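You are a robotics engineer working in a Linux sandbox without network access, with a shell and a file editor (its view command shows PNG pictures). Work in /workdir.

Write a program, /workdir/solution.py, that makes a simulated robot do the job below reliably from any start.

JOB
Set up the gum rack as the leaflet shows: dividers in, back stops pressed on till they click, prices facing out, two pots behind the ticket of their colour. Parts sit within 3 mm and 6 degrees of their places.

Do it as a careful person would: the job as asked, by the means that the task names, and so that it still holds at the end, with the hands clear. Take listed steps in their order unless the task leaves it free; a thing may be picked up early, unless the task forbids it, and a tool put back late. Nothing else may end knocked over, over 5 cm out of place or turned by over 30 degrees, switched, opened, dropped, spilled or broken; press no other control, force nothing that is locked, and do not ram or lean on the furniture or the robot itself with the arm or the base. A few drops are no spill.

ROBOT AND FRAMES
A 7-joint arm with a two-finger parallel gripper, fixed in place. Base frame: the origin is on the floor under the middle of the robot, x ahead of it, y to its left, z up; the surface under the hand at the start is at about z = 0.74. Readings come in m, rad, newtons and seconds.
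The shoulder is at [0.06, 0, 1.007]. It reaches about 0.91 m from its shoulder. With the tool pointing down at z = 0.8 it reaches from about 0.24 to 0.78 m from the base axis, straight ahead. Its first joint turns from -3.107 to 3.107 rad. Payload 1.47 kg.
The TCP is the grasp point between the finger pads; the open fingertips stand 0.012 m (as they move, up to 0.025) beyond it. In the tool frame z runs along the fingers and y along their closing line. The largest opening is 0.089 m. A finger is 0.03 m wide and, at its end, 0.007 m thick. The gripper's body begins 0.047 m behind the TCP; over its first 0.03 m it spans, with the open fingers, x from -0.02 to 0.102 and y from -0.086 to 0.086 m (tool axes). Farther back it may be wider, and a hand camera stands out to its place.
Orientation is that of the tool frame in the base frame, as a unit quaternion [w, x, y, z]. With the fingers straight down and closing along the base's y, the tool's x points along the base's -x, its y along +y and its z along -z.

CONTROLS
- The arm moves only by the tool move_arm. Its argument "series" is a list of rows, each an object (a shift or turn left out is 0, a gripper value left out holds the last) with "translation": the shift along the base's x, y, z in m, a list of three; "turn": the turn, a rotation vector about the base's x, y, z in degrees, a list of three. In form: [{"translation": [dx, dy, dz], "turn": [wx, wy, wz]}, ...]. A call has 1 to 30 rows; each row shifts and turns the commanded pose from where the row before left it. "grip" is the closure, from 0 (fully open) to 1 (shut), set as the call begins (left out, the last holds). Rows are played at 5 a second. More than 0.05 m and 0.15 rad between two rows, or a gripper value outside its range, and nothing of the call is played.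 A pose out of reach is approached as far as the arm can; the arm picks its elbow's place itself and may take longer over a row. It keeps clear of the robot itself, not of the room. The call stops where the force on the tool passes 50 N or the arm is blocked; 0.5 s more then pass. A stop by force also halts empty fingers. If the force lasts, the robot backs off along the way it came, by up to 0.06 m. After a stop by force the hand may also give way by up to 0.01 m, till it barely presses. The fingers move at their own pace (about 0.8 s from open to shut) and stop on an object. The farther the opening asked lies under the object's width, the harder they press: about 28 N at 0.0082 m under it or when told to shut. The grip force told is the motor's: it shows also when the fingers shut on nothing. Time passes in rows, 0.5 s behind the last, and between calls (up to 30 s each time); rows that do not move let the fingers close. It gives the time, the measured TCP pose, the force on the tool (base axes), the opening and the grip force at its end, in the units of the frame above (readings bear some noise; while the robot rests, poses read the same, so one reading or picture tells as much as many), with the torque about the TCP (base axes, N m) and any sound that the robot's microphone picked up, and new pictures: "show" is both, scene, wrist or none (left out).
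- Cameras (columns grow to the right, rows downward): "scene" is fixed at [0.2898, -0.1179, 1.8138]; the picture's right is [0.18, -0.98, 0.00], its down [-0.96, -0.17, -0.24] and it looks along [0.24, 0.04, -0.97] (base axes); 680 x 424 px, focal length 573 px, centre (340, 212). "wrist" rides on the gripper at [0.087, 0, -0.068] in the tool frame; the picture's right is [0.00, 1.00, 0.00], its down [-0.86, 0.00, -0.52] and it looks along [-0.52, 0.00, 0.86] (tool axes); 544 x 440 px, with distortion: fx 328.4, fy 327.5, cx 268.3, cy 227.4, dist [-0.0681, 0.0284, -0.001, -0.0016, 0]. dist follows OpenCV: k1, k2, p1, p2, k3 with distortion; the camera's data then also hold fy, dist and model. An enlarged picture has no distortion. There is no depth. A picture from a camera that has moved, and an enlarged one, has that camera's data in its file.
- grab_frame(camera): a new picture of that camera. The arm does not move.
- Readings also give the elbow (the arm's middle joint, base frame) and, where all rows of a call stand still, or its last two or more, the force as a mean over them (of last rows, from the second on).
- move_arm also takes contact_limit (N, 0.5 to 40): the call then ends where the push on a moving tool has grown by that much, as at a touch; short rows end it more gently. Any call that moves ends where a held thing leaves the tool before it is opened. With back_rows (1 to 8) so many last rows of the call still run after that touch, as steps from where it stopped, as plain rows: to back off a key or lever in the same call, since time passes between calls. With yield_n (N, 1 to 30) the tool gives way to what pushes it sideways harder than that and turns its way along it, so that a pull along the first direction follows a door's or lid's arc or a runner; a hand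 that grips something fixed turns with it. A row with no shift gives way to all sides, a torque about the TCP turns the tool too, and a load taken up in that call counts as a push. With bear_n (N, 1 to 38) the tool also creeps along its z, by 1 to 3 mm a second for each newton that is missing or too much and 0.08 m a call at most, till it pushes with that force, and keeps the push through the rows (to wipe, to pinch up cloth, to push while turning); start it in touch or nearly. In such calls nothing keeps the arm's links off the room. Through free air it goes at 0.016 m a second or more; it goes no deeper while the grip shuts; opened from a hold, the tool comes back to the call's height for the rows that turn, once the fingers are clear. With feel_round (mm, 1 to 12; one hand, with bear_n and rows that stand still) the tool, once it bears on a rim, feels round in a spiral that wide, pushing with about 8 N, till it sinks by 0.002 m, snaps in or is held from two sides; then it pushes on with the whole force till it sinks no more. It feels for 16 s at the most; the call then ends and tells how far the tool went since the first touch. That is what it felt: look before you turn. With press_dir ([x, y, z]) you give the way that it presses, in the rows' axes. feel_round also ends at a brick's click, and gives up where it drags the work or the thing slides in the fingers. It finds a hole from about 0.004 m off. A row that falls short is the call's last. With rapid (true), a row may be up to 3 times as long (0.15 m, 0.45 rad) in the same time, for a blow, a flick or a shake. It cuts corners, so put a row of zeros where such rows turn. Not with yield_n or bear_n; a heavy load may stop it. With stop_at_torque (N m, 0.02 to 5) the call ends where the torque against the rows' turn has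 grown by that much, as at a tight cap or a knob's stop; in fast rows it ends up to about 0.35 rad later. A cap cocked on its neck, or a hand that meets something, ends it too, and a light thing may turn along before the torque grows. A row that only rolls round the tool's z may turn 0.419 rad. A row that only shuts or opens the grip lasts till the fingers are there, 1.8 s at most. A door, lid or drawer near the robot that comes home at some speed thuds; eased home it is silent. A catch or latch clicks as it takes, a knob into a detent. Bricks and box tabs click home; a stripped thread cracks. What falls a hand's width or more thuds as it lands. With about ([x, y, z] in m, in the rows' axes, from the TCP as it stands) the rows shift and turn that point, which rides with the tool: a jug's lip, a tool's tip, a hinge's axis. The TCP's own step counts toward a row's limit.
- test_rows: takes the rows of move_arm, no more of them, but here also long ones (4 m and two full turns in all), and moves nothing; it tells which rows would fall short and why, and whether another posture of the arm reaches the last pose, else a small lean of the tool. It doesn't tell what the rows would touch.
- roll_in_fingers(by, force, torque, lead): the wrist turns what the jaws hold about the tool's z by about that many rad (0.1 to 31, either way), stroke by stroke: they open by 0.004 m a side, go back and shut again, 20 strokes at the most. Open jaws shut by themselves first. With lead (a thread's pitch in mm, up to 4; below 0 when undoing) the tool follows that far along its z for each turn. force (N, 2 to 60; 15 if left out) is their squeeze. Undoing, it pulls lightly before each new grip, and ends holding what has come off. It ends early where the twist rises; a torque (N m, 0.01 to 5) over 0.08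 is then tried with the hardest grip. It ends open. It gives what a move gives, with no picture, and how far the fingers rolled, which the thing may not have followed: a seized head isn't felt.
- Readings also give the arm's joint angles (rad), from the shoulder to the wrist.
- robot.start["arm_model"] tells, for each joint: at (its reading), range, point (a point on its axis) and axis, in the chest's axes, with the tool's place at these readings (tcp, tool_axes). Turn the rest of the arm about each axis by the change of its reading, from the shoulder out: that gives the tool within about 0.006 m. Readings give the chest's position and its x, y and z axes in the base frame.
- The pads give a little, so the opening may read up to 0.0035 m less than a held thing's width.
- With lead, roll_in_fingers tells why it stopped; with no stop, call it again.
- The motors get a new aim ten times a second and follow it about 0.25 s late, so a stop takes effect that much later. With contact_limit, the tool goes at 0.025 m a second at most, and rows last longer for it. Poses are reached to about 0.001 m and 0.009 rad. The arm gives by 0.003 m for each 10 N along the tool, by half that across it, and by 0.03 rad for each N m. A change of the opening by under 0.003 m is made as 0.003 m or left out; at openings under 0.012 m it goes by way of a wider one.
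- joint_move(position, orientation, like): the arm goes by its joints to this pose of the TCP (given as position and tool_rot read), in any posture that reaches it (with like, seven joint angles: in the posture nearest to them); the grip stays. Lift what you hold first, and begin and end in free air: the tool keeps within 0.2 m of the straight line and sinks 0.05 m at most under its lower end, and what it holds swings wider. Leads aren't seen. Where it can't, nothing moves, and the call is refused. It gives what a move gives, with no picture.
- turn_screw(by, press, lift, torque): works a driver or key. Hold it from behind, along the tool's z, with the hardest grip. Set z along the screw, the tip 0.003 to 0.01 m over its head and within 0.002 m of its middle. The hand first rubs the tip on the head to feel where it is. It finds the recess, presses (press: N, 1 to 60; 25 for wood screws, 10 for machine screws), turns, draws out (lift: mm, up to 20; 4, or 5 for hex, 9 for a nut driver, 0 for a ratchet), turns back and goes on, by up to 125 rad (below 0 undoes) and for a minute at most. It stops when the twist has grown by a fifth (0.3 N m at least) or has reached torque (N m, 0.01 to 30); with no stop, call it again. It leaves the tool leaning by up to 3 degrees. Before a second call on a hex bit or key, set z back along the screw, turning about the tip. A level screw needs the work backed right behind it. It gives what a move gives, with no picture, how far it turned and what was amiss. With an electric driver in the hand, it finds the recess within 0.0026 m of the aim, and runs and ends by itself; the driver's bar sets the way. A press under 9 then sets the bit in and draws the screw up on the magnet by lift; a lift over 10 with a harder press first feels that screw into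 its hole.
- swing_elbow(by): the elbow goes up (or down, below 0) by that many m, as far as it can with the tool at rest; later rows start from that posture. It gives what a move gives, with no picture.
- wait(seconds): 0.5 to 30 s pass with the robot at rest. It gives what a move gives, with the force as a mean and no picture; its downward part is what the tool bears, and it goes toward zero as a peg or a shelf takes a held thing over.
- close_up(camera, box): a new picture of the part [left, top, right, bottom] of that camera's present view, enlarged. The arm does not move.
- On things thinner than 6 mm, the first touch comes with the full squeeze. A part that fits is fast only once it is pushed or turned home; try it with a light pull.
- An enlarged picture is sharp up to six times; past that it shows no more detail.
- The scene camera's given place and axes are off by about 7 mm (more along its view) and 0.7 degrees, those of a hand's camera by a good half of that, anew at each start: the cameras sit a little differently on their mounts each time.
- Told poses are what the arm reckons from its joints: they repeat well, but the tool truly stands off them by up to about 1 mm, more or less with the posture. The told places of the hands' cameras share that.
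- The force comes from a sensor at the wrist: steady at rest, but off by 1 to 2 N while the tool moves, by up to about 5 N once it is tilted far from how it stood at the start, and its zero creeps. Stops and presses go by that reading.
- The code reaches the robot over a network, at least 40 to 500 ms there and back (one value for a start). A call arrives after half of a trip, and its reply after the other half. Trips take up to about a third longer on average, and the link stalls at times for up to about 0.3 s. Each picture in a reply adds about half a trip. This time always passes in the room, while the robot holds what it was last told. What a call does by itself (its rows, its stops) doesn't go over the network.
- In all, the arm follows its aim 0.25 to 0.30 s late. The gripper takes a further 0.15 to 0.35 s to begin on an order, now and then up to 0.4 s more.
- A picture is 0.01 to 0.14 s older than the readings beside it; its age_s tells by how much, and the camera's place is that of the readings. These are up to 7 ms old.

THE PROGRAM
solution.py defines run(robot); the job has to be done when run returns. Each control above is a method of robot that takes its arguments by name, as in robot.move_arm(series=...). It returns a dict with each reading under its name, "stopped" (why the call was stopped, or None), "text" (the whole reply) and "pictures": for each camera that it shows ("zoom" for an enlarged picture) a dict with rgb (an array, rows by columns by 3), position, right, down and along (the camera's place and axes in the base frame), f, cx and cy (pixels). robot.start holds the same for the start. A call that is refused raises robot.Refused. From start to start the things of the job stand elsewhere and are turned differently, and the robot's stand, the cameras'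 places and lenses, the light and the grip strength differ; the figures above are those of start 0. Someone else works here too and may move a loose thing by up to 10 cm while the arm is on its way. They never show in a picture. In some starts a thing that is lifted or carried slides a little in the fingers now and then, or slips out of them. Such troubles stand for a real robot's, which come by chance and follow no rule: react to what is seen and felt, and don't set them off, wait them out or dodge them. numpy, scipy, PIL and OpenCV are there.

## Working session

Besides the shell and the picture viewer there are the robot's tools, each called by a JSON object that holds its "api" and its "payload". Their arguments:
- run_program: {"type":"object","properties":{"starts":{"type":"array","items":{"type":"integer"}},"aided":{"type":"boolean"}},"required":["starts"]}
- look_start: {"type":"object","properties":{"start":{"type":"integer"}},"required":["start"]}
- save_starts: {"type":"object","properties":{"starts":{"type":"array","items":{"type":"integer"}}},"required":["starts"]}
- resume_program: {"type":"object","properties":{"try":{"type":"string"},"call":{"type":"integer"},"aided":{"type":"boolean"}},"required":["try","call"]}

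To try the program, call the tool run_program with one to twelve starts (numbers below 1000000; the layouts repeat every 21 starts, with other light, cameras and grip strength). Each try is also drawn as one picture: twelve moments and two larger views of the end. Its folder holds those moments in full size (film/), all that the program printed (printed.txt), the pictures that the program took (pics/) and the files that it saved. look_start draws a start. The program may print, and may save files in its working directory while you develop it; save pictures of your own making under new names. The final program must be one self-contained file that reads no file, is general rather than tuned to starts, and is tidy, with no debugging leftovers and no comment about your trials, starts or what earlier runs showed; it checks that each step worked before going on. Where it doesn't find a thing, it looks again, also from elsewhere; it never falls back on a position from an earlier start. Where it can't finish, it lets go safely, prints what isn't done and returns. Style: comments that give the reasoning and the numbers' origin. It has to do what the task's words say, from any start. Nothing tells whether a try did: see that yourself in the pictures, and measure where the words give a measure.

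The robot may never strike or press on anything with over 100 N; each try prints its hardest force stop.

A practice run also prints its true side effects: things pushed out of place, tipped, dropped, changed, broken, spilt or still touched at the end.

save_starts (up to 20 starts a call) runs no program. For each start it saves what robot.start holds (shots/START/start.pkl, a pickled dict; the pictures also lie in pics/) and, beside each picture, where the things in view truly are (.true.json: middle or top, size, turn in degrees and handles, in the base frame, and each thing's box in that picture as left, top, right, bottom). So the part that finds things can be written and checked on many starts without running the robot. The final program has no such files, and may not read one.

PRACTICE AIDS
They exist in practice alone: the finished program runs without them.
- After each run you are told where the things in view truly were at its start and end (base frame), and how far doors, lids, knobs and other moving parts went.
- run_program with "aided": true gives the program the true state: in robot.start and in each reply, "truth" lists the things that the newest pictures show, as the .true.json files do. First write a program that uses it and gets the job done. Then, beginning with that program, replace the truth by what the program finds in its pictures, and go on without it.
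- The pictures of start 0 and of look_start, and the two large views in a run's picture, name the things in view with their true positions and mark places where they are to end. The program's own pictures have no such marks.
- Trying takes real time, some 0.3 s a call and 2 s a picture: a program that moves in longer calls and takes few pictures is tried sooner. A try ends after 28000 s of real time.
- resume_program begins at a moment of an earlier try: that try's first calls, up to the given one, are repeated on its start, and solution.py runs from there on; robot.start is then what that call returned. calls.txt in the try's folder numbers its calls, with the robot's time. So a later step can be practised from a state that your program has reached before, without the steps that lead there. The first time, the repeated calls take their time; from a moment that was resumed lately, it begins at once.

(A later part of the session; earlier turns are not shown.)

```bash
cd /workdir/dev && sed -n 1,300p p4_job.py
```

```text
# ---------------------------------------------------------------- the parts

HALF_TURN = flat(0, 0, 0, np.pi)
ALL_ROUND = np.arange(0, 360, 12) * DEG
FIXED = 1e-5                                    # the spread of what is known
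ON_TABLE = (0.01, 0.01, 0.7 * MM, 0.002, 0.002, 0.1)


@dataclass(eq=False)
class Sought:
    """A thing that stands on the table; see Plan.find."""
    name: str
    count: int
    shape: list
    colour: int
    size: float
    height: float
    turns: np.ndarray


@dataclass(eq=False)
class Kind:
    """A kind of part. Lengths are millimetres in the part's own frame."""
    name: str
    shape: list
    source: Sought      # the part itself, or the stand that it comes in
    slots: list         # where it may be in that
    pinch: tuple        # where the pads take it, 10 mm behind their tips
    width: float        # between the pads
    entry: float        # from this height over the table its seat can touch it
    marks: list         # points that have to meet the seat ...
    play: tuple         # ... within so much along x and y


def stand_with(stand, slots, shape):
    """A stand whose slots may be full or empty."""
    parts = [piece for slot in slots for piece in moved(shape, slot)]
    for piece in parts:
        piece.colour = OTHER
    return stand + parts


THE_DECK = Sought("deck", 1, DECK, DARK, 0.2, 0.012, ALL_ROUND)
DIVIDERS = Sought("divider stand", 1, stand_with(DIVIDER_STAND, DIVIDER_SLOTS, DIVIDER), WOOD,
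                  0.15, 0.022, ALL_ROUND[:15])
PRICES = Sought("ticket stand", 1, stand_with(TICKET_STAND, TICKET_SLOTS, TICKETS[OTHER]), WOOD,
                0.09, 0.022, ALL_ROUND[:15])
STOPS = Sought("back stop", 3, BACK_STOP, ORANGE, 0.05, 0.03, ALL_ROUND)

A_DIVIDER = Kind("divider", DIVIDER, DIVIDERS, DIVIDER_SLOTS, (0, 0, 32), 4, RAIL_TOP,
                 [(-83, 0, 0), (83, 0, 0)], (0.8, 0.6))
A_STOP = Kind("back stop", BACK_STOP, STOPS, [], (0, -18, 48), 5, STUD_TOP,
              [(0, -7, 0), (0, 12, 0)], (0.6, 0.55))
A_TICKET = {colour: Kind(f"{name} ticket", TICKETS[colour], PRICES, TICKET_SLOTS, (0, 0, 36), 4,
                         RAIL_TOP, [(-23, 0, 0), (23, 0, 0)], (0.7, 0.6))
            for colour, name in FLAVOURS.items()}
A_POT = {colour: Kind(f"{name} pot", POTS[colour],
                      Sought(f"{name} pot", 2, POTS[colour], colour, 0.04, 0.06, [0]), [],
                      (0, 0, 75.5), 34.6, 73, [(0, 0, 0), (0, 0, 50)], (1.0, 2.0))
         for colour, name in FLAVOURS.items()}
ALL_SOUGHT = [THE_DECK, DIVIDERS, PRICES, STOPS] + [kind.source for kind in A_POT.values()]


def is_pot(kind):
    return kind in A_POT.values()


def is_ticket(kind):
    return kind in A_TICKET.values()


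def steps_for(lanes):
    """(kind, seat on the deck) in the leaflet's order; `lanes` are the flavours from the left."""
    def seat(x, y, yaw=0):
        return flat(x * MM, y * MM, SEAT * MM, yaw * DEG)

    pairs = list(zip(LANES, lanes))
    # Pots are turned so that the fingers open across the lane, where there is room.
    return ([(A_DIVIDER, seat(x, 2.5, 90)) for x in NOTCHES]
            + [(A_STOP, seat(x, 53)) for x in LANES]
            + [(A_TICKET[colour], seat(x, -87.5)) for x, colour in pairs]
            + [(A_POT[colour], seat(x, y, 90)) for y in (6, -45.8) for x, colour in pairs])


def grasp(kind, heading, lean=0.0, roll=0.0):
    """The tool's pose in the part's frame."""
    back = finger_reach(kind.width * MM) - 10 * MM
    return hand(np.array(kind.pinch) * MM, heading, lean) @ twist([0, 0, 0, roll, 0, 0]) @ flat(0, 0, -back)


def share(view, frame, xs, ys, zs, colour):
    """How much of a grid of points (mm, in `frame`) shows this colour."""
    labels = view.labels_at(apply(frame, np.array(list(itertools.product(xs, ys, zs))) * MM))
    labels = labels[labels != UNSEEN]
    return (labels == colour).mean() if len(labels) else 0.0


def facing(view, ticket, colour):
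    """The ticket's pose with the price towards its -y; None if it is seen edge on.
    The back is plain, while the price is on a white label."""
    eye = unit(apply(inv(ticket), view.eye) - (0, 0, 30 * MM))
    if abs(eye[1]) < 0.15:
        return None
    plain = share(view, ticket, range(-15, 16, 3), [2 * np.sign(eye[1])], range(26, 41, 2), colour)
    log("  plain", plain, eye[1])  #DBG
    return ticket if (plain > 0.5) == (eye[1] > 0) else ticket @ HALF_TURN


# ---------------------------------------------------------------- the job

class Job:
    def __init__(self, robot):
        self.robot, self.arm = robot, Arm(robot)
        self.spots = {sought: [] for sought in ALL_SOUGHT}      # where things were last seen
        self.deck = None
        self.lanes = None
        self.placed = []            # (kind, pose on the deck) of the parts that are in
        self.held = None            # the held part's pose in the tool frame

    def rack(self, without=None):
        """The parts that are in, in the deck's frame."""
        return [piece for kind, seat in self.placed if seat is not without
                for piece in moved(kind.shape, seat)]

    # ---- finding things

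    def search(self, view, sought, near=None):
        """(score, pose) of what may be the sought thing in a view, best first."""
        plan = Plan(view, self.arm.level, None if near is None else near[:2, 3],
                    0.5 if near is None else 0.16 + sought.size)
        shape = sought.shape + (self.rack() if sought is THE_DECK else [])
        found = []
        for score, guess in plan.find(shape, sought.colour, sought.size, sought.height, sought.turns):
            # Wood and orange also show on the floor, so the table has to lie round it.
            ring = [apply(flat(*guess[:3, 3], angle), (0.02 + 0.7 * sought.size, 0, 0)) for angle in ALL_ROUND]
            around = view.labels_at(np.array(ring))
            if (around == TABLE).sum() < 0.2 * (around != UNSEEN).sum() or self.is_placed(sought, guess):
                continue
            place, agreement = self.refine([view], sought, guess)
            log("  cand", sought.name, place, score, agreement)  #DBG
            if agreement > 0.4:
                found.append((score + agreement, place))
        return distinct(found, 0.6 * sought.size)

    def refine(self, views, sought, guess, slack=4 * MM):
        """Lays a thing that stands on the table on the edges in the views."""
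        shape, covers = sought.shape, []
        if sought is THE_DECK:
            # Pots hide most of the deck; then what stands in it has to serve as well.
            crowded = any(is_pot(kind) for kind, _ in self.placed)
            shape, covers = (shape + self.rack(), []) if crowded else (shape, self.rack())
        elif sought in (DIVIDERS, PRICES):
            shape, covers = shape[:1], shape[1:]
        guess = flat(*guess[:2, 3], self.arm.level, yaw_of(guess))
        spread = ON_TABLE if len(sought.turns) > 1 else ON_TABLE[:5] + (FIXED,)
        return measure(views, shape, guess, spread, slack, covers)[:2]

    def is_placed(self, sought, place):
        return any(kind.source is sought and apart(self.deck @ seat, place) < 0.015
                   for kind, seat in self.placed if not kind.slots)

    def survey(self, everywhere=False):
        """Looks over the table from above, and to the sides while something is missing."""
        arm, views = self.arm, []
        found = {sought: [] for sought in ALL_SOUGHT}

        def left(sought):
            return sought.count - sum(kind.source is sought and not kind.slots for kind, _ in self.placed)

        side = 1 if arm.azimuth(arm.tool[:3, 3]) > 0 else -1
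        for azimuth in np.array([40, 0, -40, -80, 80]) * side * DEG:
            if len(views) >= 3 and not everywhere and all(
                    sum(score > 1.3 for score, _ in found[sought]) >= left(sought) for sought in ALL_SOUGHT):
                break
            # From here the camera looks straight down on a strip from 0.26 to 0.88 m out.
            arm.travel(arm.outwards(azimuth, 0.5, 0.36, lean=34 * DEG))
            views.append(arm.look())
            for sought in ALL_SOUGHT:
                found[sought] = distinct(found[sought] + self.search(views[-1], sought), 0.6 * sought.size)
        for sought in ALL_SOUGHT:
            self.spots[sought] = [place for _, place in found[sought][:left(sought)]]
            log("survey", sought.name, *[x for item in found[sought] for x in item])  #DBG
        return views

    def visit(self, sought):
        """Goes to look at where such a thing was last seen: (view, its pose now)."""
        arm = self.arm
        for sweep in range(3):
            spots = self.spots[sought]
            while spots:
                spots.sort(key=lambda spot: norm(spot[:2, 3]))
                arm.view(apply(spots[0], (0, 0, sought.height)),
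                         face=spots[0][:3, 1] if sought is PRICES else None)
                view = arm.look()
                found = [place for score, place in self.search(view, sought, spots[0]) if score > 1.1]
                if found:
                    spots[0] = min(found, key=lambda place: apart(place, spots[0]))
                    return view, spots[0]
                del spots[0]
            if sweep < 2:
                self.survey(everywhere=sweep > 0)
        raise Trouble(f"no {sought.name} is to be seen")

    def locate(self, kind):
        """The pose of a part of this kind that is still to go in, and what stands round it."""
        for _ in range(2):
            view, place = self.visit(kind.source)
            if not kind.slots:
                return place, []
            colour, top = kind.shape[0].colour, 48 if is_ticket(kind) else 44
            for slot in sorted(kind.slots, key=lambda slot: norm((place @ slot)[:2, 3])):
                stand = moved(kind.source.shape[:1], inv(slot))
                part, agreement, _ = measure([view], kind.shape, place @ slot,
                                             (MM, MM, FIXED, 0.04, FIXED, 0.01), 3 * MM, stand)
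                coloured = share(view, part, range(-18, 19, 3), [0], [top], colour)
                log("  slot", kind.name, part, agreement, coloured)  #DBG
                if agreement > 0.5 and coloured > 0.6:
                    part = facing(view, part, colour) if is_ticket(kind) else part
                    if part is not None:
                        return part, moved(kind.source.shape[:1], inv(part) @ place)
        raise Trouble(f"no {kind.name} is in its stand")

    def see_deck(self, views, least=0.55):
        """Measures the deck anew. False if it is not where it was."""
        deck, agreement = self.refine(views, THE_DECK, self.deck, 3 * MM)
        log("  deck", deck, agreement)  #DBG
        if agreement > least:
            self.deck = self.spots[THE_DECK][0] = deck
        return agreement > least

    # ---- getting ready

    def stand_ready(self):
        """Raises the elbow and turns the camera outwards, where the last joint is centred."""
        arm = self.arm
        azimuth = arm.azimuth(arm.tool[:3, 3])
        ready = arm.outwards(azimuth, 0.5, 0.36, lean=34 * DEG)
        try:
            arm.note(self.robot.joint_move(
                position=ready[:3, 3].tolist(), like=arm.posture(ready).tolist(),
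                orientation=np.roll(Rotation.from_matrix(ready[:3, :3]).as_quat(), 1).tolist()))
        except self.robot.Refused:
            arm.travel(ready)

    def read_leaflet(self, views):
        arm = self.arm
        arm.leaflet, length = find_leaflet(views, arm.level)
        lanes = [read_lanes(view, arm.leaflet) for view in views] if arm.leaflet is not None else []
        log("leaflet", arm.leaflet, length, lanes)  #DBG
        self.lanes = next((order for order in lanes if order), None)
        if self.lanes is None:
            raise Trouble("the leaflet cannot be read")

    def see_fingers(self):
        """Finds the camera's true place on the hand from the shut fingers, and returns the
        view. It may be 10 mm off its told place, so the fit starts from all over that range."""
        arm = self.arm
        azimuth = arm.azimuth(arm.tool[:3, 3])
        arm.grip(0)
        round_tips = np.array([(15, -9, 12), (15, -9, 22), (15, -4, 26), (15, 4, 26), (15, 9, 22), (15, 9, 12)]) * MM
        for turn in [azimuth] + sorted(np.arange(-70, 71, 20) * DEG, key=lambda a: abs(a - azimuth)):
            arm.travel(arm.outwards(turn, 0.5, 0.36, lean=34 * DEG))
            view = arm.look(3, apply(arm.tool, (0.015, 0, 0.012)))
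            fits = []
            for shift in itertools.product(np.arange(-12, 13, 4) * MM, repeat=2):
                start = arm.mount @ flat(*shift)
                tips = Sight(view, SHUT_FINGERS, lambda x, start=start: inv(start @ flat(*x)))
                x, _ = fit([tips], [3 * MM] * 3, 2.5 * MM)
                fits.append((tips.agreement(x) - norm(x + (*shift, 0)), start @ flat(*x)))
            agreement, mount = max(fits, key=lambda item: item[0])
            view.in_hand, view.camera = [], view.tool @ mount
            behind = view.labels_at(apply(view.tool, round_tips))
            log("fingers", agreement, behind, untwist(inv(arm.mount) @ mount) * 1e3)  #DBG
            if agreement > 0.9 and DARK not in behind:      # black on black would mislead
                arm.mount = mount
                arm.grip(FULL_OPENING)
                return view
        raise Trouble("the fingers cannot be made out in the hand camera")

    def calibrate(self, fingers):
        """Finds the camera's true aim, and the table's height, from the deck seen from three
        sides together with the view of the fingers. False if these do not agree."""
        arm = self.arm
        deck, mount = self.visit(THE_DECK)[1], arm.mount
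        middle = deck[:3, 3]
        # Unknown: the mount, the deck, and how far the tool stands off each told pose.
        spread = [2 * MM] * 3 + [0.007] * 3 + [0.01] * 3 + [0.001, 0.001, 0.05] + [0.3 * MM] * 9
        sights = [Sight(fingers, SHUT_FINGERS, lambda x: inv(mount @ twist(x[:6])))]
        for first, turn, lean, distance in ((12, 0, 10, 0.3), (15, -110, 0, 0.25), (18, 110, 0, 0.25)):
            ahead = flat(*-apply(mount, (0, 0, distance)))
            options = [(abs(other - turn) * DEG, hand(middle, arm.azimuth(middle) + other * DEG, lean * DEG) @ ahead)
                       for other in range(turn - 40, turn + 41, 10)]
            arm.travel(arm.easiest(options, arm.strain))
            view = arm.look(1.2, middle)

            def place(x, first=first, tool=view.tool):
                return inv(flat(*x[first:first + 3]) @ tool @ mount @ twist(x[:6])) @ deck @ twist(x[6:12])
```

```bash
cd /workdir/dev && sed -n 300,600p p4_job.py; cat dbg.py build.py sum.sh tk.py ed.py
```

```text
            sights.append(Sight(view, DECK, place, moved(view.in_hand, inv(deck) @ view.tool)))
        x, _ = fit(sights, spread, 5 * MM)
        log("calibrated", x[:6] * 1e3, np.array([s.agreement(x) for s in sights]), deck @ twist(x[6:12]))  #DBG
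        dbg_fit(sights, x, x, 0)  #DBG
        if min(sight.agreement(x) for sight in sights) < 0.7:
            return False
        arm.mount, self.deck = mount @ twist(x[:6]), deck @ twist(x[6:12])
        arm.level, self.spots[THE_DECK] = self.deck[2, 3], [self.deck]
        return True

    # ---- taking a part

    def choose_grasp(self, kind, part, seat):
        """(the part's pose, the tool's pose in its frame, its seat) for the easiest way in.
        Far parts need a leaning tool; where that is no good for the seat, seat is None."""
        arm = self.arm
        spins = np.arange(0, 360, 15) * DEG if is_pot(kind) else [0]
        seats = [seat, seat @ HALF_TURN] if is_pot(kind) or kind is A_DIVIDER else [seat]
        options = []
        for spin, heading, lean in itertools.product(spins, [0] if is_pot(kind) else [0, np.pi], np.arange(-10, 41, 5) * DEG):
            turned_part = part @ flat(0, 0, 0, spin)
            cost = 2 * abs(lean) + (lean < 0) * 0.2 + 0.05 * abs(wrap(yaw_of(turned_part) + heading - arm.azimuth(part[:3, 3])))
            if kind is A_STOP:
                options.append((cost + (lean != 0) * 1.5, (turned_part, grasp(kind, heading, lean), None if lean else seat)))
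                options += [(cost + 1.6, (turned_part, grasp(kind, heading + np.pi / 2, lean), None))]
                continue
            if is_pot(kind):
                options.append((cost + 1, (turned_part, grasp(kind, heading, lean), None)))
            # A flat part can rock 5 degrees in its stand, which gains 20 mm of reach.
            for roll in np.arange(-6, 7, 2) * DEG if kind.slots else [0]:
                options += [(cost + 6 * abs(roll), (turned_part, grasp(kind, heading, lean, roll), other)) for other in seats]

        def strain(option):
            place, grip, other = option
            load = moved(kind.shape, inv(grip))
            total = arm.strain(place @ grip, load)
            if other is not None and total < np.inf:
                total += arm.strain(raised(self.deck @ other @ grip, 0.04), load)
            return total

        return arm.easiest(options, strain)

    def take(self, kind, seat):
        """Picks a part up. Returns the seat, turned as suits the grip, or None."""
        arm = self.arm
        if abs(arm.joints[2]) > 0.5:
            arm.note(self.robot.swing_elbow(by=0.1))
        part, covers = self.locate(kind)
        part, grip, seat = self.choose_grasp(kind, part, seat)
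        across = abs(grip[0, 1]) > 0.7
        width = (44 if across else kind.width) * MM
        log("take", kind.name, part, "grip", grip, "joints", arm.posture(part @ grip))  #DBG
        opening = float(1 - (width + 20 * MM) / FULL_OPENING)
        top = corners_of(kind.shape)[:, 2].max()
        above = top - apply(grip, arm.outline())[:, 2].min() + 12 * MM
        spread = (2 * MM, 2 * MM, 0.4 * MM, 0.03 if kind.slots else 0.002, 0.002, FIXED if is_pot(kind) else 0.05)
        arm.travel(arm.within_reach(raised(part @ grip, above)), grip=opening)
        view = arm.look()
        part, agreement, _ = measure([view], kind.shape, part, spread, 4 * MM, covers)
        log("  hover", part, agreement)  #DBG
        dbg_cmp(kind, part)  #DBG
        if agreement < 0.55:
            raise Trouble(f"the {kind.name} is not where it was")
        upright = flat(*(apply(part, np.array(kind.pinch) * MM) - flat(0, 0, 0, yaw_of(part))[:3, :3] @ kind.pinch * MM), yaw_of(part))
        goal = upright @ grip
        arm.follow([arm.within_reach(raised(goal, above))])
        if not arm.follow([goal], 5 * MM, contact_limit=6):
            arm.follow([arm.within_reach(raised(arm.tool, above))])
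            raise Trouble(f"the fingers met something on the way to the {kind.name}")
        if np.abs(step_between(arm.tool, goal) / GRID).max() > 0.7:
            arm.follow([goal])
        log("  at grasp", step_between(arm.tool, goal) * 1e3, arm.joints)  #DBG
        arm.grip(0)
        log("  gripped", arm.opening * 1e3, arm.force)  #DBG
        if not width - 4 * MM < arm.opening < width + 2.5 * MM:
            arm.grip(width + 20 * MM)
            raise Trouble(f"the fingers did not close on the {kind.name}")
        # The pads centre the part and turn it flat; along them it stays as it stood.
        offset = apply(inv(arm.tool) @ upright, np.array(kind.pinch) * MM) - apply(inv(grip), np.array(kind.pinch) * MM)
        pitch = untwist(inv(arm.tool) @ goal)[4]
        square = hand(grip[:3, 3], heading_of(grip), untwist(inv(hand(grip[:3, 3], heading_of(grip))) @ grip)[4])
        centre = apply(inv(grip), np.array(kind.pinch) * MM) + offset * (1, 0, 1)
        self.held = pose(centre, (twist([0, 0, 0, 0, pitch, 0]) @ inv(square))[:3, :3]) @ pose(-np.array(kind.pinch) * MM)
        self.gripped, arm.load = self.held, moved(kind.shape, self.held)
        self.anchor = self.held  #DBG
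        if not kind.slots:
            del self.spots[kind.source][0]
        arm.follow([arm.within_reach(raised(arm.tool, 0.02), 2 * MM)], 8 * MM)
        log("  lifted", arm.opening * 1e3, arm.force, arm.stopped)  #DBG
        return seat

    # ---- putting it in

    def see_held(self, kind):
        """Measures the part in the fingers, and returns the views. The pads hold it centred
        and flat, but it can slide and tip between them. One camera hardly tells depth, so
        the depth that is known is kept until the picture speaks against it."""
        arm = self.arm
        views = [arm.look(), arm.look(3, apply(arm.tool @ self.held, (0, 0, 0.02)) + arm.tool[:3, 0] * 0.025)]
        pinch = pose(np.array(kind.pinch) * MM)
        shape, spin = moved(kind.shape, inv(pinch)), FIXED if is_pot(kind) else 0.005
        dbg_dump(kind, views, self.anchor, arm)  #DBG
        for slack in (3 * MM, 7 * MM, 14 * MM, None):
            start = arm.tool @ self.gripped @ pinch
            place, agreement, _ = measure(views, shape, start, (MM, 0.3 * MM, 0.4 * MM, 0.002, 0.006, spin), 2 * MM, held=True)
            shift = untwist(inv(start) @ place)
            log("  held", shift * 1e3, agreement)  #DBG
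            dbg_cmp(kind, place @ inv(pinch))  #DBG
            if agreement > 0.6 and (slack is None or (np.abs(shift[::2]) < (1.5 * MM, 1.5 * MM, 0.025)).all()):
                break
            if slack is None:
                raise Trouble(f"the {kind.name} cannot be made out in the fingers")
            # Things slide down rather than sideways.
            place, agreement, _ = measure(views, shape, start, (MM, 0.3 * MM, 6 * MM, 0.002, 0.06, spin), slack, held=True)
            log("  SLID", untwist(inv(start) @ place) * 1e3, agreement)  #DBG
            if agreement > 0.6:
                self.gripped = self.gripped @ pinch @ twist(untwist(inv(start) @ place) * (1, 0, 1, 0, 1, 0)) @ inv(pinch)
        self.held = inv(arm.tool) @ place @ inv(pinch)
        arm.load = moved(kind.shape, self.held)
        for view in views:
            view.in_hand = finger_shape(arm.opening) + arm.load
        return views

    def line_up(self, kind, seat):
        """Steps the arm on its grid until the part's marks are over their places. Tilting
        by one step moves the part's foot by about half a millimetre, which fills the gaps."""
        arm = self.arm
        marks = np.array(kind.marks) * MM
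        marks = np.vstack([marks, marks + (0, 0, 12 * MM)])
        near = np.array([(x, y, 0, *turn) for x, y, *turn in itertools.product((-1, 0, 1), repeat=5)])
        for attempt in range(9):
            goal = seat @ inv(self.held)
            exact = step_between(arm.tool, goal) * (1, 1, 0, 1, 1, 1)
            steps = np.vstack([np.zeros(6), (np.round(exact / GRID) + near) * GRID])
            points = apply(arm.tool @ self.held, marks)
            after = points + steps[:, None, :3] + np.cross(steps[:, None, 3:], points - arm.tool[:3, 3])
            miss = np.abs(apply(inv(seat), after) - marks)[..., :2] / (np.array(kind.play) * MM)
            costs = miss.max(axis=(1, 2)) + 5 * norm(steps[:, 3:] - exact[3:], axis=1)
            log("  line", costs[0], costs.min(), steps[costs.argmin()] / GRID)  #DBG
            if costs[0] < max(0.45, costs.min() + 0.1) or attempt == 8:
                return
            arm.follow([stepped(arm.tool, steps[costs.argmin()])])

    def height(self, seat):
        """How far the held part's foot is above its seat."""
        return (self.arm.tool @ self.held)[2, 3] - seat[2, 3]

    def carry(self, kind, seat):
        """Carries the part high over its seat, following the deck if that has been moved."""
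        arm = self.arm
        for _ in range(4):
            before = self.deck
            arm.travel(arm.aloft(self.deck @ seat @ inv(self.held)))
            if not self.see_deck(self.see_held(kind)[:1]):
                log("DECK MOVED?")  #DBG
                self.deck = self.visit(THE_DECK)[1]
            elif apart(before @ seat, self.deck @ seat) < 5 * MM:
                return
        raise Trouble("the deck cannot be made out under the hand")

    def lower(self, kind, place):
        """Lowers the part until it touches, slowly where a touch is to be expected."""
        arm = self.arm
        entry = (kind.entry - SEAT) * MM
        for height, pace in ((entry - 3 * MM, 1.5 * MM), (4 * MM, 4 * MM), (-8 * MM, 1.5 * MM)):
            if not arm.follow([raised(arm.tool, height - self.height(place))], pace, contact_limit=5):
                break
        log("  down", self.height(place) * 1e3, arm.force, arm.stopped, untwist(inv(place) @ arm.tool @ self.held) * 1e3)  #DBG

    def put(self, kind, seat):
        arm = self.arm
        entry = (kind.entry - SEAT) * MM
        self.carry(kind, seat)
        for attempt in range(5):
            arm.follow([raised(self.deck @ seat, entry + 4 * MM) @ inv(self.held)], 0.005, contact_limit=6)
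            if not self.see_deck(self.see_held(kind), 0.4):
                self.carry(kind, seat)
                continue
            place = self.deck @ seat
            if self.height(place) < entry + 2 * MM:
                continue
            self.line_up(kind, place)
            self.lower(kind, place)
            if self.height(place) > entry - 4 * MM and not is_pot(kind):
                # It stands on the rim, which tells how deep it is in the fingers.
                if self.height(place) < entry + 6 * MM:
                    self.gripped = self.held = self.held @ flat(0, 0, entry - self.height(place))
                if attempt == 0:
                    continue
                arm.play([np.zeros(6)] * 5, bear_n=8, feel_round=3, press_dir=[0, 0, -1])
                log("  felt", self.height(place) * 1e3, arm.force, arm.stopped, untwist(inv(place) @ arm.tool @ self.held) * 1e3)  #DBG
            if kind is A_STOP and self.height(place) < entry - 2 * MM:
                for force in (12, 20, 29, 38):
                    arm.play([np.zeros(6)] * 5, bear_n=force)
                    log("  pressed", self.height(place) * 1e3, arm.force, arm.heard)  #DBG
                    if arm.heard:
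                        break
            if arm.heard if kind is A_STOP else self.height(place) < 8 * MM:
                break
        else:
            raise Trouble(f"the {kind.name} does not go in")
        self.let_go()

    def let_go(self):
        arm = self.arm
        self.held, arm.load = None, []
        arm.grip(arm.opening + 12 * MM)
        arm.follow([raised(arm.tool, 0.035)], 0.012)

    def inspect(self, kind, seat):
        arm = self.arm
        place = self.deck @ seat
        arm.grip(FULL_OPENING)
        arm.view(apply(place, (0, 0, 0.02)), 0.26, face=None if is_pot(kind) else place[:3, 1])
        view = arm.look()
        self.placed.append((kind, seat))
        self.see_deck([view])
        place = self.deck @ seat
        spread = (3 * MM, 3 * MM, 0.3 * MM, 0.005, 0.005, FIXED) if is_pot(kind) else (0.5 * MM, 0.5 * MM, 3 * MM, 0.03, 0.02, 0.01)
        part, agreement, _ = measure([view], kind.shape, place, spread, 3 * MM, moved(DECK + self.rack(seat), inv(seat)))
        log("INSPECT", kind.name, untwist(inv(place) @ part) * 1e3, agreement)  #DBG
        dbg_seat(kind, seat)  #DBG
        if agreement > 0.5:
            self.placed[-1] = (kind, inv(self.deck) @ part)

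    def run(self):
        self.stand_ready()
        fingers = self.see_fingers()
        self.read_leaflet(self.survey())
        if not any(self.calibrate(fingers) for _ in range(3)):
            raise Trouble("the camera cannot be calibrated on the deck")
        for kind, seat in steps_for(self.lanes):
            for attempt in range(5):
                try:
                    way_in = self.take(kind, seat)
                    if way_in is None:
                        self.bring_near(kind)
                        continue
                    self.put(kind, way_in)
                    self.inspect(kind, seat)
                    break
                except Slipped:
                    log("TROUBLE SLIP", kind.name, self.arm.tool @ self.held, self.arm.heard)  #DBG
                    print("slip", kind.name, (self.arm.tool @ self.held)[:3, 3].round(3), self.arm.heard)  #DBG
                    last = self.arm.tool @ self.held
                    self.held, self.arm.load = None, []
                    self.arm.grip(FULL_OPENING)
                    self.arm.view((*last[:2, 3], self.arm.level))
                    dbg_slip(self, kind)  #DBG
                    if not kind.slots:
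                        self.spots[kind.source].append(flat(*last[:2, 3], self.arm.level))
                except Trouble as trouble:
                    log("TROUBLE", trouble)  #DBG
                    if self.held is not None:
                        raise
            else:
                raise Trouble(f"the {kind.name} could not be put in")

    def free_spot(self, near, radius):
        """The bare piece of table, in easy reach, that is nearest to `near`."""
        arm = self.arm
        plan = Plan(arm.look(), arm.level, cell=4 * MM)
        bare = cv2.morphologyEx((plan.labels == TABLE).astype(np.uint8), cv2.MORPH_CLOSE, np.ones((2, 2)))
        room = cv2.distanceTransform(bare, cv2.DIST_L2, 3) * plan.cell
        rows, columns = np.nonzero(room > radius)
        places = plan.corner + np.c_[columns, rows] * plan.cell
        out = norm(places - arm.shoulder[:2], axis=1)
        places = places[(out > 0.35) & (out < 0.62)]
        return places[norm(places - near, axis=1).argmin()] if len(places) else None

    def bring_near(self, kind):
        """Sets the held part down where it can be taken again with the fingers upright."""
        arm = self.arm
        start = arm.tool @ self.held
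        azimuth = arm.azimuth(start[:3, 3])
        for swing in (0, 20, -20, 40, -40):
            arm.travel(arm.outwards(azimuth + swing * DEG, 0.5, 0.3, lean=25 * DEG))
            spot = self.free_spot(start[:2, 3], 0.05)
            if spot is not None:
                break
        else:
            raise Trouble("there is no room on the table")
        options = [(abs(wrap(yaw - yaw_of(start))) * 0.1, flat(*spot, arm.level, yaw)) for yaw in ALL_ROUND]
        place = arm.easiest(options, lambda place: arm.strain(place @ inv(self.held)))
        log("bring", place)  #DBG
        arm.travel(raised(place, 8 * MM) @ inv(self.held))
        arm.follow([raised(arm.tool, -0.012)], 1.5 * MM, contact_limit=4)
        self.spots[kind.source].append(place)
        self.let_go()


def run(robot):
    dbg_start(robot)  #DBG
    try:
        Job(robot).run()
    except Trouble as trouble:
        print("Not done:", trouble)


DBG = {"n": 0, "save": False, "log": None, "tag": ""}
def log(*a):
    def f(v):
        if isinstance(v, np.ndarray) and v.shape == (4, 4):
            u = untwist(v); return "<" + " ".join(f"{x*1e3:.1f}" for x in u[:3]) + "|" + " ".join(f"{x/DEG:.1f}" for x in u[3:]) + ">"
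        if isinstance(v, np.ndarray): return "[" + " ".join(f"{x:.2f}" for x in v.ravel()) + "]"
        if isinstance(v, (float, np.floating)): return f"{v:.2f}"
        return str(v)
    s = " ".join(f(v) for v in a)
    if DBG["log"] is None: print(s)
    else: DBG["log"].write(s + "\n"); DBG["log"].flush()
def dbg_fit(sights, x, unsure, agreement):
    DBG["n"] += 1
    if DBG["log"] is not None or DBG["save"]:
        log("   fit", DBG["n"], x[:6] * 1e3, "sd", unsure[:6] * 1e3, "agree", agreement, [len(s.points) for s in sights])
    if DBG["save"]:
        ims = []
        for s in sights:
            im = (255 * (s.view.rgb[:, :, ::-1] / 255) ** 0.7).astype(np.uint8); im = cv2.copyMakeBorder(im, 0, 600, 0, 0, 0)[:446].copy()
            ok = s.clear & (np.abs(s.misses(x)) < max(1.0, 0.3 * MM * s.scale))
            for u, o in zip(s.view.pixels(apply(s.place(x), s.points)), ok):
                cv2.circle(im, tuple(np.round(u).astype(int).tolist()), 1, (0, 255, 0) if o else (0, 0, 255), -1)
            ims.append(im)
        cv2.imwrite(f"{DBG['tag']}fit{DBG['n']:03d}.jpg", np.hstack(ims), [1, 80])
def dbg_start(robot):
    DBG["log"] = open("log.txt", "w"); DBG["save"] = True; DBG["truth"] = []; DBG["deck"] = None
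def dbg_reply(arm, reply):
    DBG["time"] = reply.get("time")
    if DBG["log"] is None: return
    t = reply.get("text", "")
    extra = {k: v for k, v in reply.items() if k not in ('stopped','text','time','position','tool_rot','contact_force','mean force','ft_torque','gripper_width','grip_force','joint angles','elbow','pictures','truth','arm_model','chest position','chest axes') and 'joints allow' not in k}
    log("      t", reply.get("time"), np.array(reply["position"]) * 1e3, "w", reply["gripper_width"] * 1e3, "F", np.array(reply["contact_force"]), "j", np.array(reply["joint angles"]), reply.get("stopped") or "", extra or "")
def dbg_truth(reply):
    if reply.get("truth") is not None: DBG["truth"] = [t for t in reply["truth"] if isinstance(t, dict)]
def dbg_near(kind, frame):
    h = max(p.corners[:, 2].max() + p.radius for p in kind.shape if p.corners is not None)
    c = apply(frame, (0, 0, h / 2)); key = kind.name.split()[-1]
    ts = [t for t in DBG.get("truth", []) if key in t["name"]]
    if not ts: return None
    t = min(ts, key=lambda t: norm(np.array(t["centre"]) - c))
    return (np.array(t["centre"]) - c) @ frame[:3, :3] * 1e3, t["yaw"], round(yaw_of(frame) / DEG, 1), t.get("tilt")
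def dbg_cmp(kind, frame):
    r = dbg_near(kind, frame)
    if r: log("    truth-est", *r)
def dbg_seat(kind, seat):
    d = [t for t in DBG.get("truth", []) if t["name"] == "lane deck"]
    if d:
        r = dbg_near(kind, flat(*d[0]["centre"][:2], 0.74, d[0]["yaw"] * DEG) @ seat)
        if r: log("    truth-seat", *r)
def dbg_dump(kind, views, anchor, arm):
    if not DBG.get("dump", True): return
    import pickle
    DBG["k"] = DBG.get("k", 0) + 1
    pics = [dict(v.picture, rgb=cv2.imencode(".png", v.picture["rgb"])[1]) for v in views]
    pickle.dump(dict(name=kind.name, pics=pics, tool=arm.tool, w=arm.opening, mount=arm.mount, gain=[v.gain for v in views], anchor=anchor, truth=DBG["truth"]), open(f"held{DBG['k']:03d}.pkl", "wb"))
def dbg_slip(job, kind):
    v = job.arm.look(); DBG["s"] = DBG.get("s", 0) + 1
    cv2.imwrite(f"slip{DBG['s']}.png", v.rgb[:, :, ::-1])
    for t in DBG["truth"]:
        if kind.name.split()[-1] in t["name"]: log("  SLIPTRUTH", t["name"], t["centre"], t["yaw"], t.get("tilt"))
import sys,re
src=''.join(open(f'/workdir/dev/{n}.py').read() for n in ('p1_shapes','p2_vision','p3_arm','p4_job'))
if 'final' in sys.argv:
    src=''.join(l for l in src.splitlines(True) if not l.rstrip().endswith('#DBG'))
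else:
    src+=open('/workdir/dev/dbg.py').read()
open('/workdir/solution.py','w').write(src)
compile(src,'solution.py','exec'); print(len(src.splitlines()),'lines')
#!/bin/bash
for d in "$@"; do echo; echo "== $d $(grep -h calibrated $d/log.txt | cut -c12-)"; grep "^take\|  down\|INSPECT\|truth-seat\|TROUBLE\|  felt\|  deck\|pressed\|^bring\|SLID\|DECK MOVED" $d/log.txt | sed 's/stopped in row.*got//' | awk '/^take/{printf "\n%s:",substr($2,1,3) ($3~/^</?"":substr($3,1,1))} /^  down/{printf " dn%.1f",$2} /  felt/{printf " FELT%.1f",$2} /pressed/{printf " p%.1f%s",$2,$6} /^bring/{printf " BRING"} /SLID/{printf " SLID%s,%s,%s",$2,$4,$6} /DECK MOVED/{printf " DECKMOVED"} /^  deck/{if($NF<0.7)printf " d%s",$NF} /INSPECT/{sub(/INSPECT [a-z ]*\[/,""); printf " I%.1f,%.1f,%.1f/%s",$1,$2,$3,$7} /truth-seat/{sub(/\[/,""); printf " T%.1f,%.1f",$2,$3} /TROUBLE/{printf " %s",$0}' | tr '\n' '|'; done; echo
import pickle,types,time,glob
exec(''.join(open(f'/workdir/dev/{n}.py').read() for n in ('p1_shapes','p2_vision','p3_arm','p4_job','dbg')))
np.set_printoptions(precision=2,suppress=True,linewidth=150)
rb=types.SimpleNamespace(start=pickle.load(open('/workdir/shots/3/start.pkl','rb')))
job=Job(rb); arm=job.arm
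def sub(f,a,b):
    s=open(f).read(); assert s.count(a)==1,(f,a,s.count(a)); open(f,'w').write(s.replace(a,b))
def between(f,a,b,new):
    s=open(f).read(); i=s.index(a); j=s.index(b,i) if b else len(s); open(f,'w').write(s[:i]+new+s[j:])
```

View /workdir/start0/pics/000_scene.png

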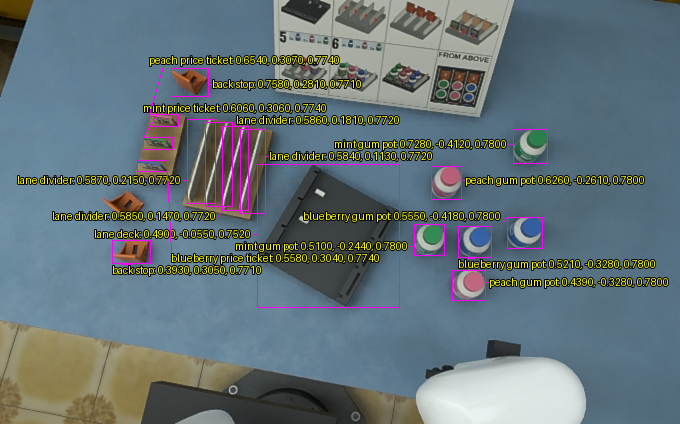

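```bash
cd /workdir && grep -h "heard" runs/011_start2[1-5]/log.txt | sed 's/.*{/{/' | sort | uniq -c | sort -rn | head -8; echo; grep -h "^leaflet" runs/011*/log.txt | cut -c1-150; echo; grep -h "left the tool" runs/011*/log.txt | cut -c1-60,130-260 | head -4; echo; for k in "back stop" "pot" "deck" "divider stand" "ticket stand"; do echo -n "$k: "; grep -h "cand.*$k" runs/011*/log.txt | awk '{printf "%.1f\n",$NF}' | sort | uniq -c | awk '{printf "%s:%s ",$2,$1}'; echo; done; ls runs/011_start23/pics | head -5; ls runs/011_start23/pics | wc -l
```

```text
      8 {'heard': 'snap'}
      2 {'heard': 'snap', 'stops so far': '1, the hardest at 50 N'}

leaflet <777.7 -100.2 740.0|0.0 0.0 -87.6> 0.43 [[6, 7, 8], [6, 7, 8], None]
leaflet <774.4 -81.0 740.0|-0.0 -0.0 -96.7> 0.42 [[6, 7, 8], [6, 7, 8], None]
leaflet <506.8 -598.7 740.0|-0.0 -0.0 -135.5> 0.42 [[6, 7, 8], None, None, None, [6, 7, 8]]
leaflet <807.1 -101.0 740.0|0.0 0.0 -72.3> 0.42 [None, [6, 7, 8], None]
leaflet <814.1 -85.9 740.0|0.0 0.0 -78.6> 0.42 [[6, 7, 8], [6, 7, 8], None]
leaflet <796.7 -81.1 740.0|-0.0 -0.0 -93.5> 0.42 [None, [6, 7, 8], [6, 7, 8]]
leaflet <821.3 -48.1 740.0|0.0 0.0 -79.9> 0.43 [None, [6, 7, 8], None]
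leaflet <733.7 -189.5 740.0|-0.0 -0.0 -106.4> 0.42 [[6, 7, 8], None, None]
leaflet <699.0 -8.0 740.0|-0.0 -0.0 -95.7> 0.42 [[6, 7, 8], [6, 7, 8], None]
leaflet <790.8 135.3 740.0|-0.0 -0.0 -97.6> 0.42 [None, [6, 7, 8], None]
leaflet <815.1 -29.6 740.0|0.0 0.0 -77.3> 0.42 [None, [6, 7, 8], None]
leaflet <821.0 -45.0 740.0|0.0 0.0 -79.4> 0.43 [None, [6, 7, 8], None]

      t 347.70 [519.80 356.40 907.70] w 0.00 F [-0.60 -0.10 eld thing left the tool; the commanded pose is now the measured one {'stopped in row 6': 'the held thing left the tool; the command
      t 238.50 [613.00 -44.80 905.90] w 0.00 F [0.00 0.10 -0held thing left the tool; the commanded pose is now the measured one {'stopped in row 6': 'the held thing left the tool; the comman
      t 329.40 [675.90 -43.70 906.40] w 0.00 F [-0.10 -0.20 e held thing left the tool; the commanded pose is now the measured one {'stops so far': '1, the hardest at 50 N', 'stopped in row 5
      t 264.30 [529.10 334.20 904.70] w 0.00 F [0.20 0.30 -0ld thing left the tool; the commanded pose is now the measured one {'stopped in row 6': 'the held thing left the tool; the commande

back stop: 0.0:5 0.1:1 0.2:22 0.3:98 0.4:154 0.5:162 0.6:86 0.7:17 0.8:40 0.9:84 1.0:40 
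pot: 0.7:2 0.8:20 0.9:64 1.0:72 
deck: 0.1:62 0.2:86 0.3:23 0.4:16 0.5:21 0.6:8 0.7:2 0.8:4 0.9:14 1.0:17 
divider stand: 0.0:1 0.1:55 0.2:74 0.3:58 0.4:98 0.5:117 0.6:73 0.7:40 0.8:16 0.9:31 1.0:53 
ticket stand: 0.0:9 0.1:101 0.2:269 0.3:228 0.4:144 0.5:255 0.6:451 0.7:108 0.8:57 0.9:56 1.0:17 
000_scene.json
000_scene.png
000_wrist.json
000_wrist.png
005_zoom.json
280
```

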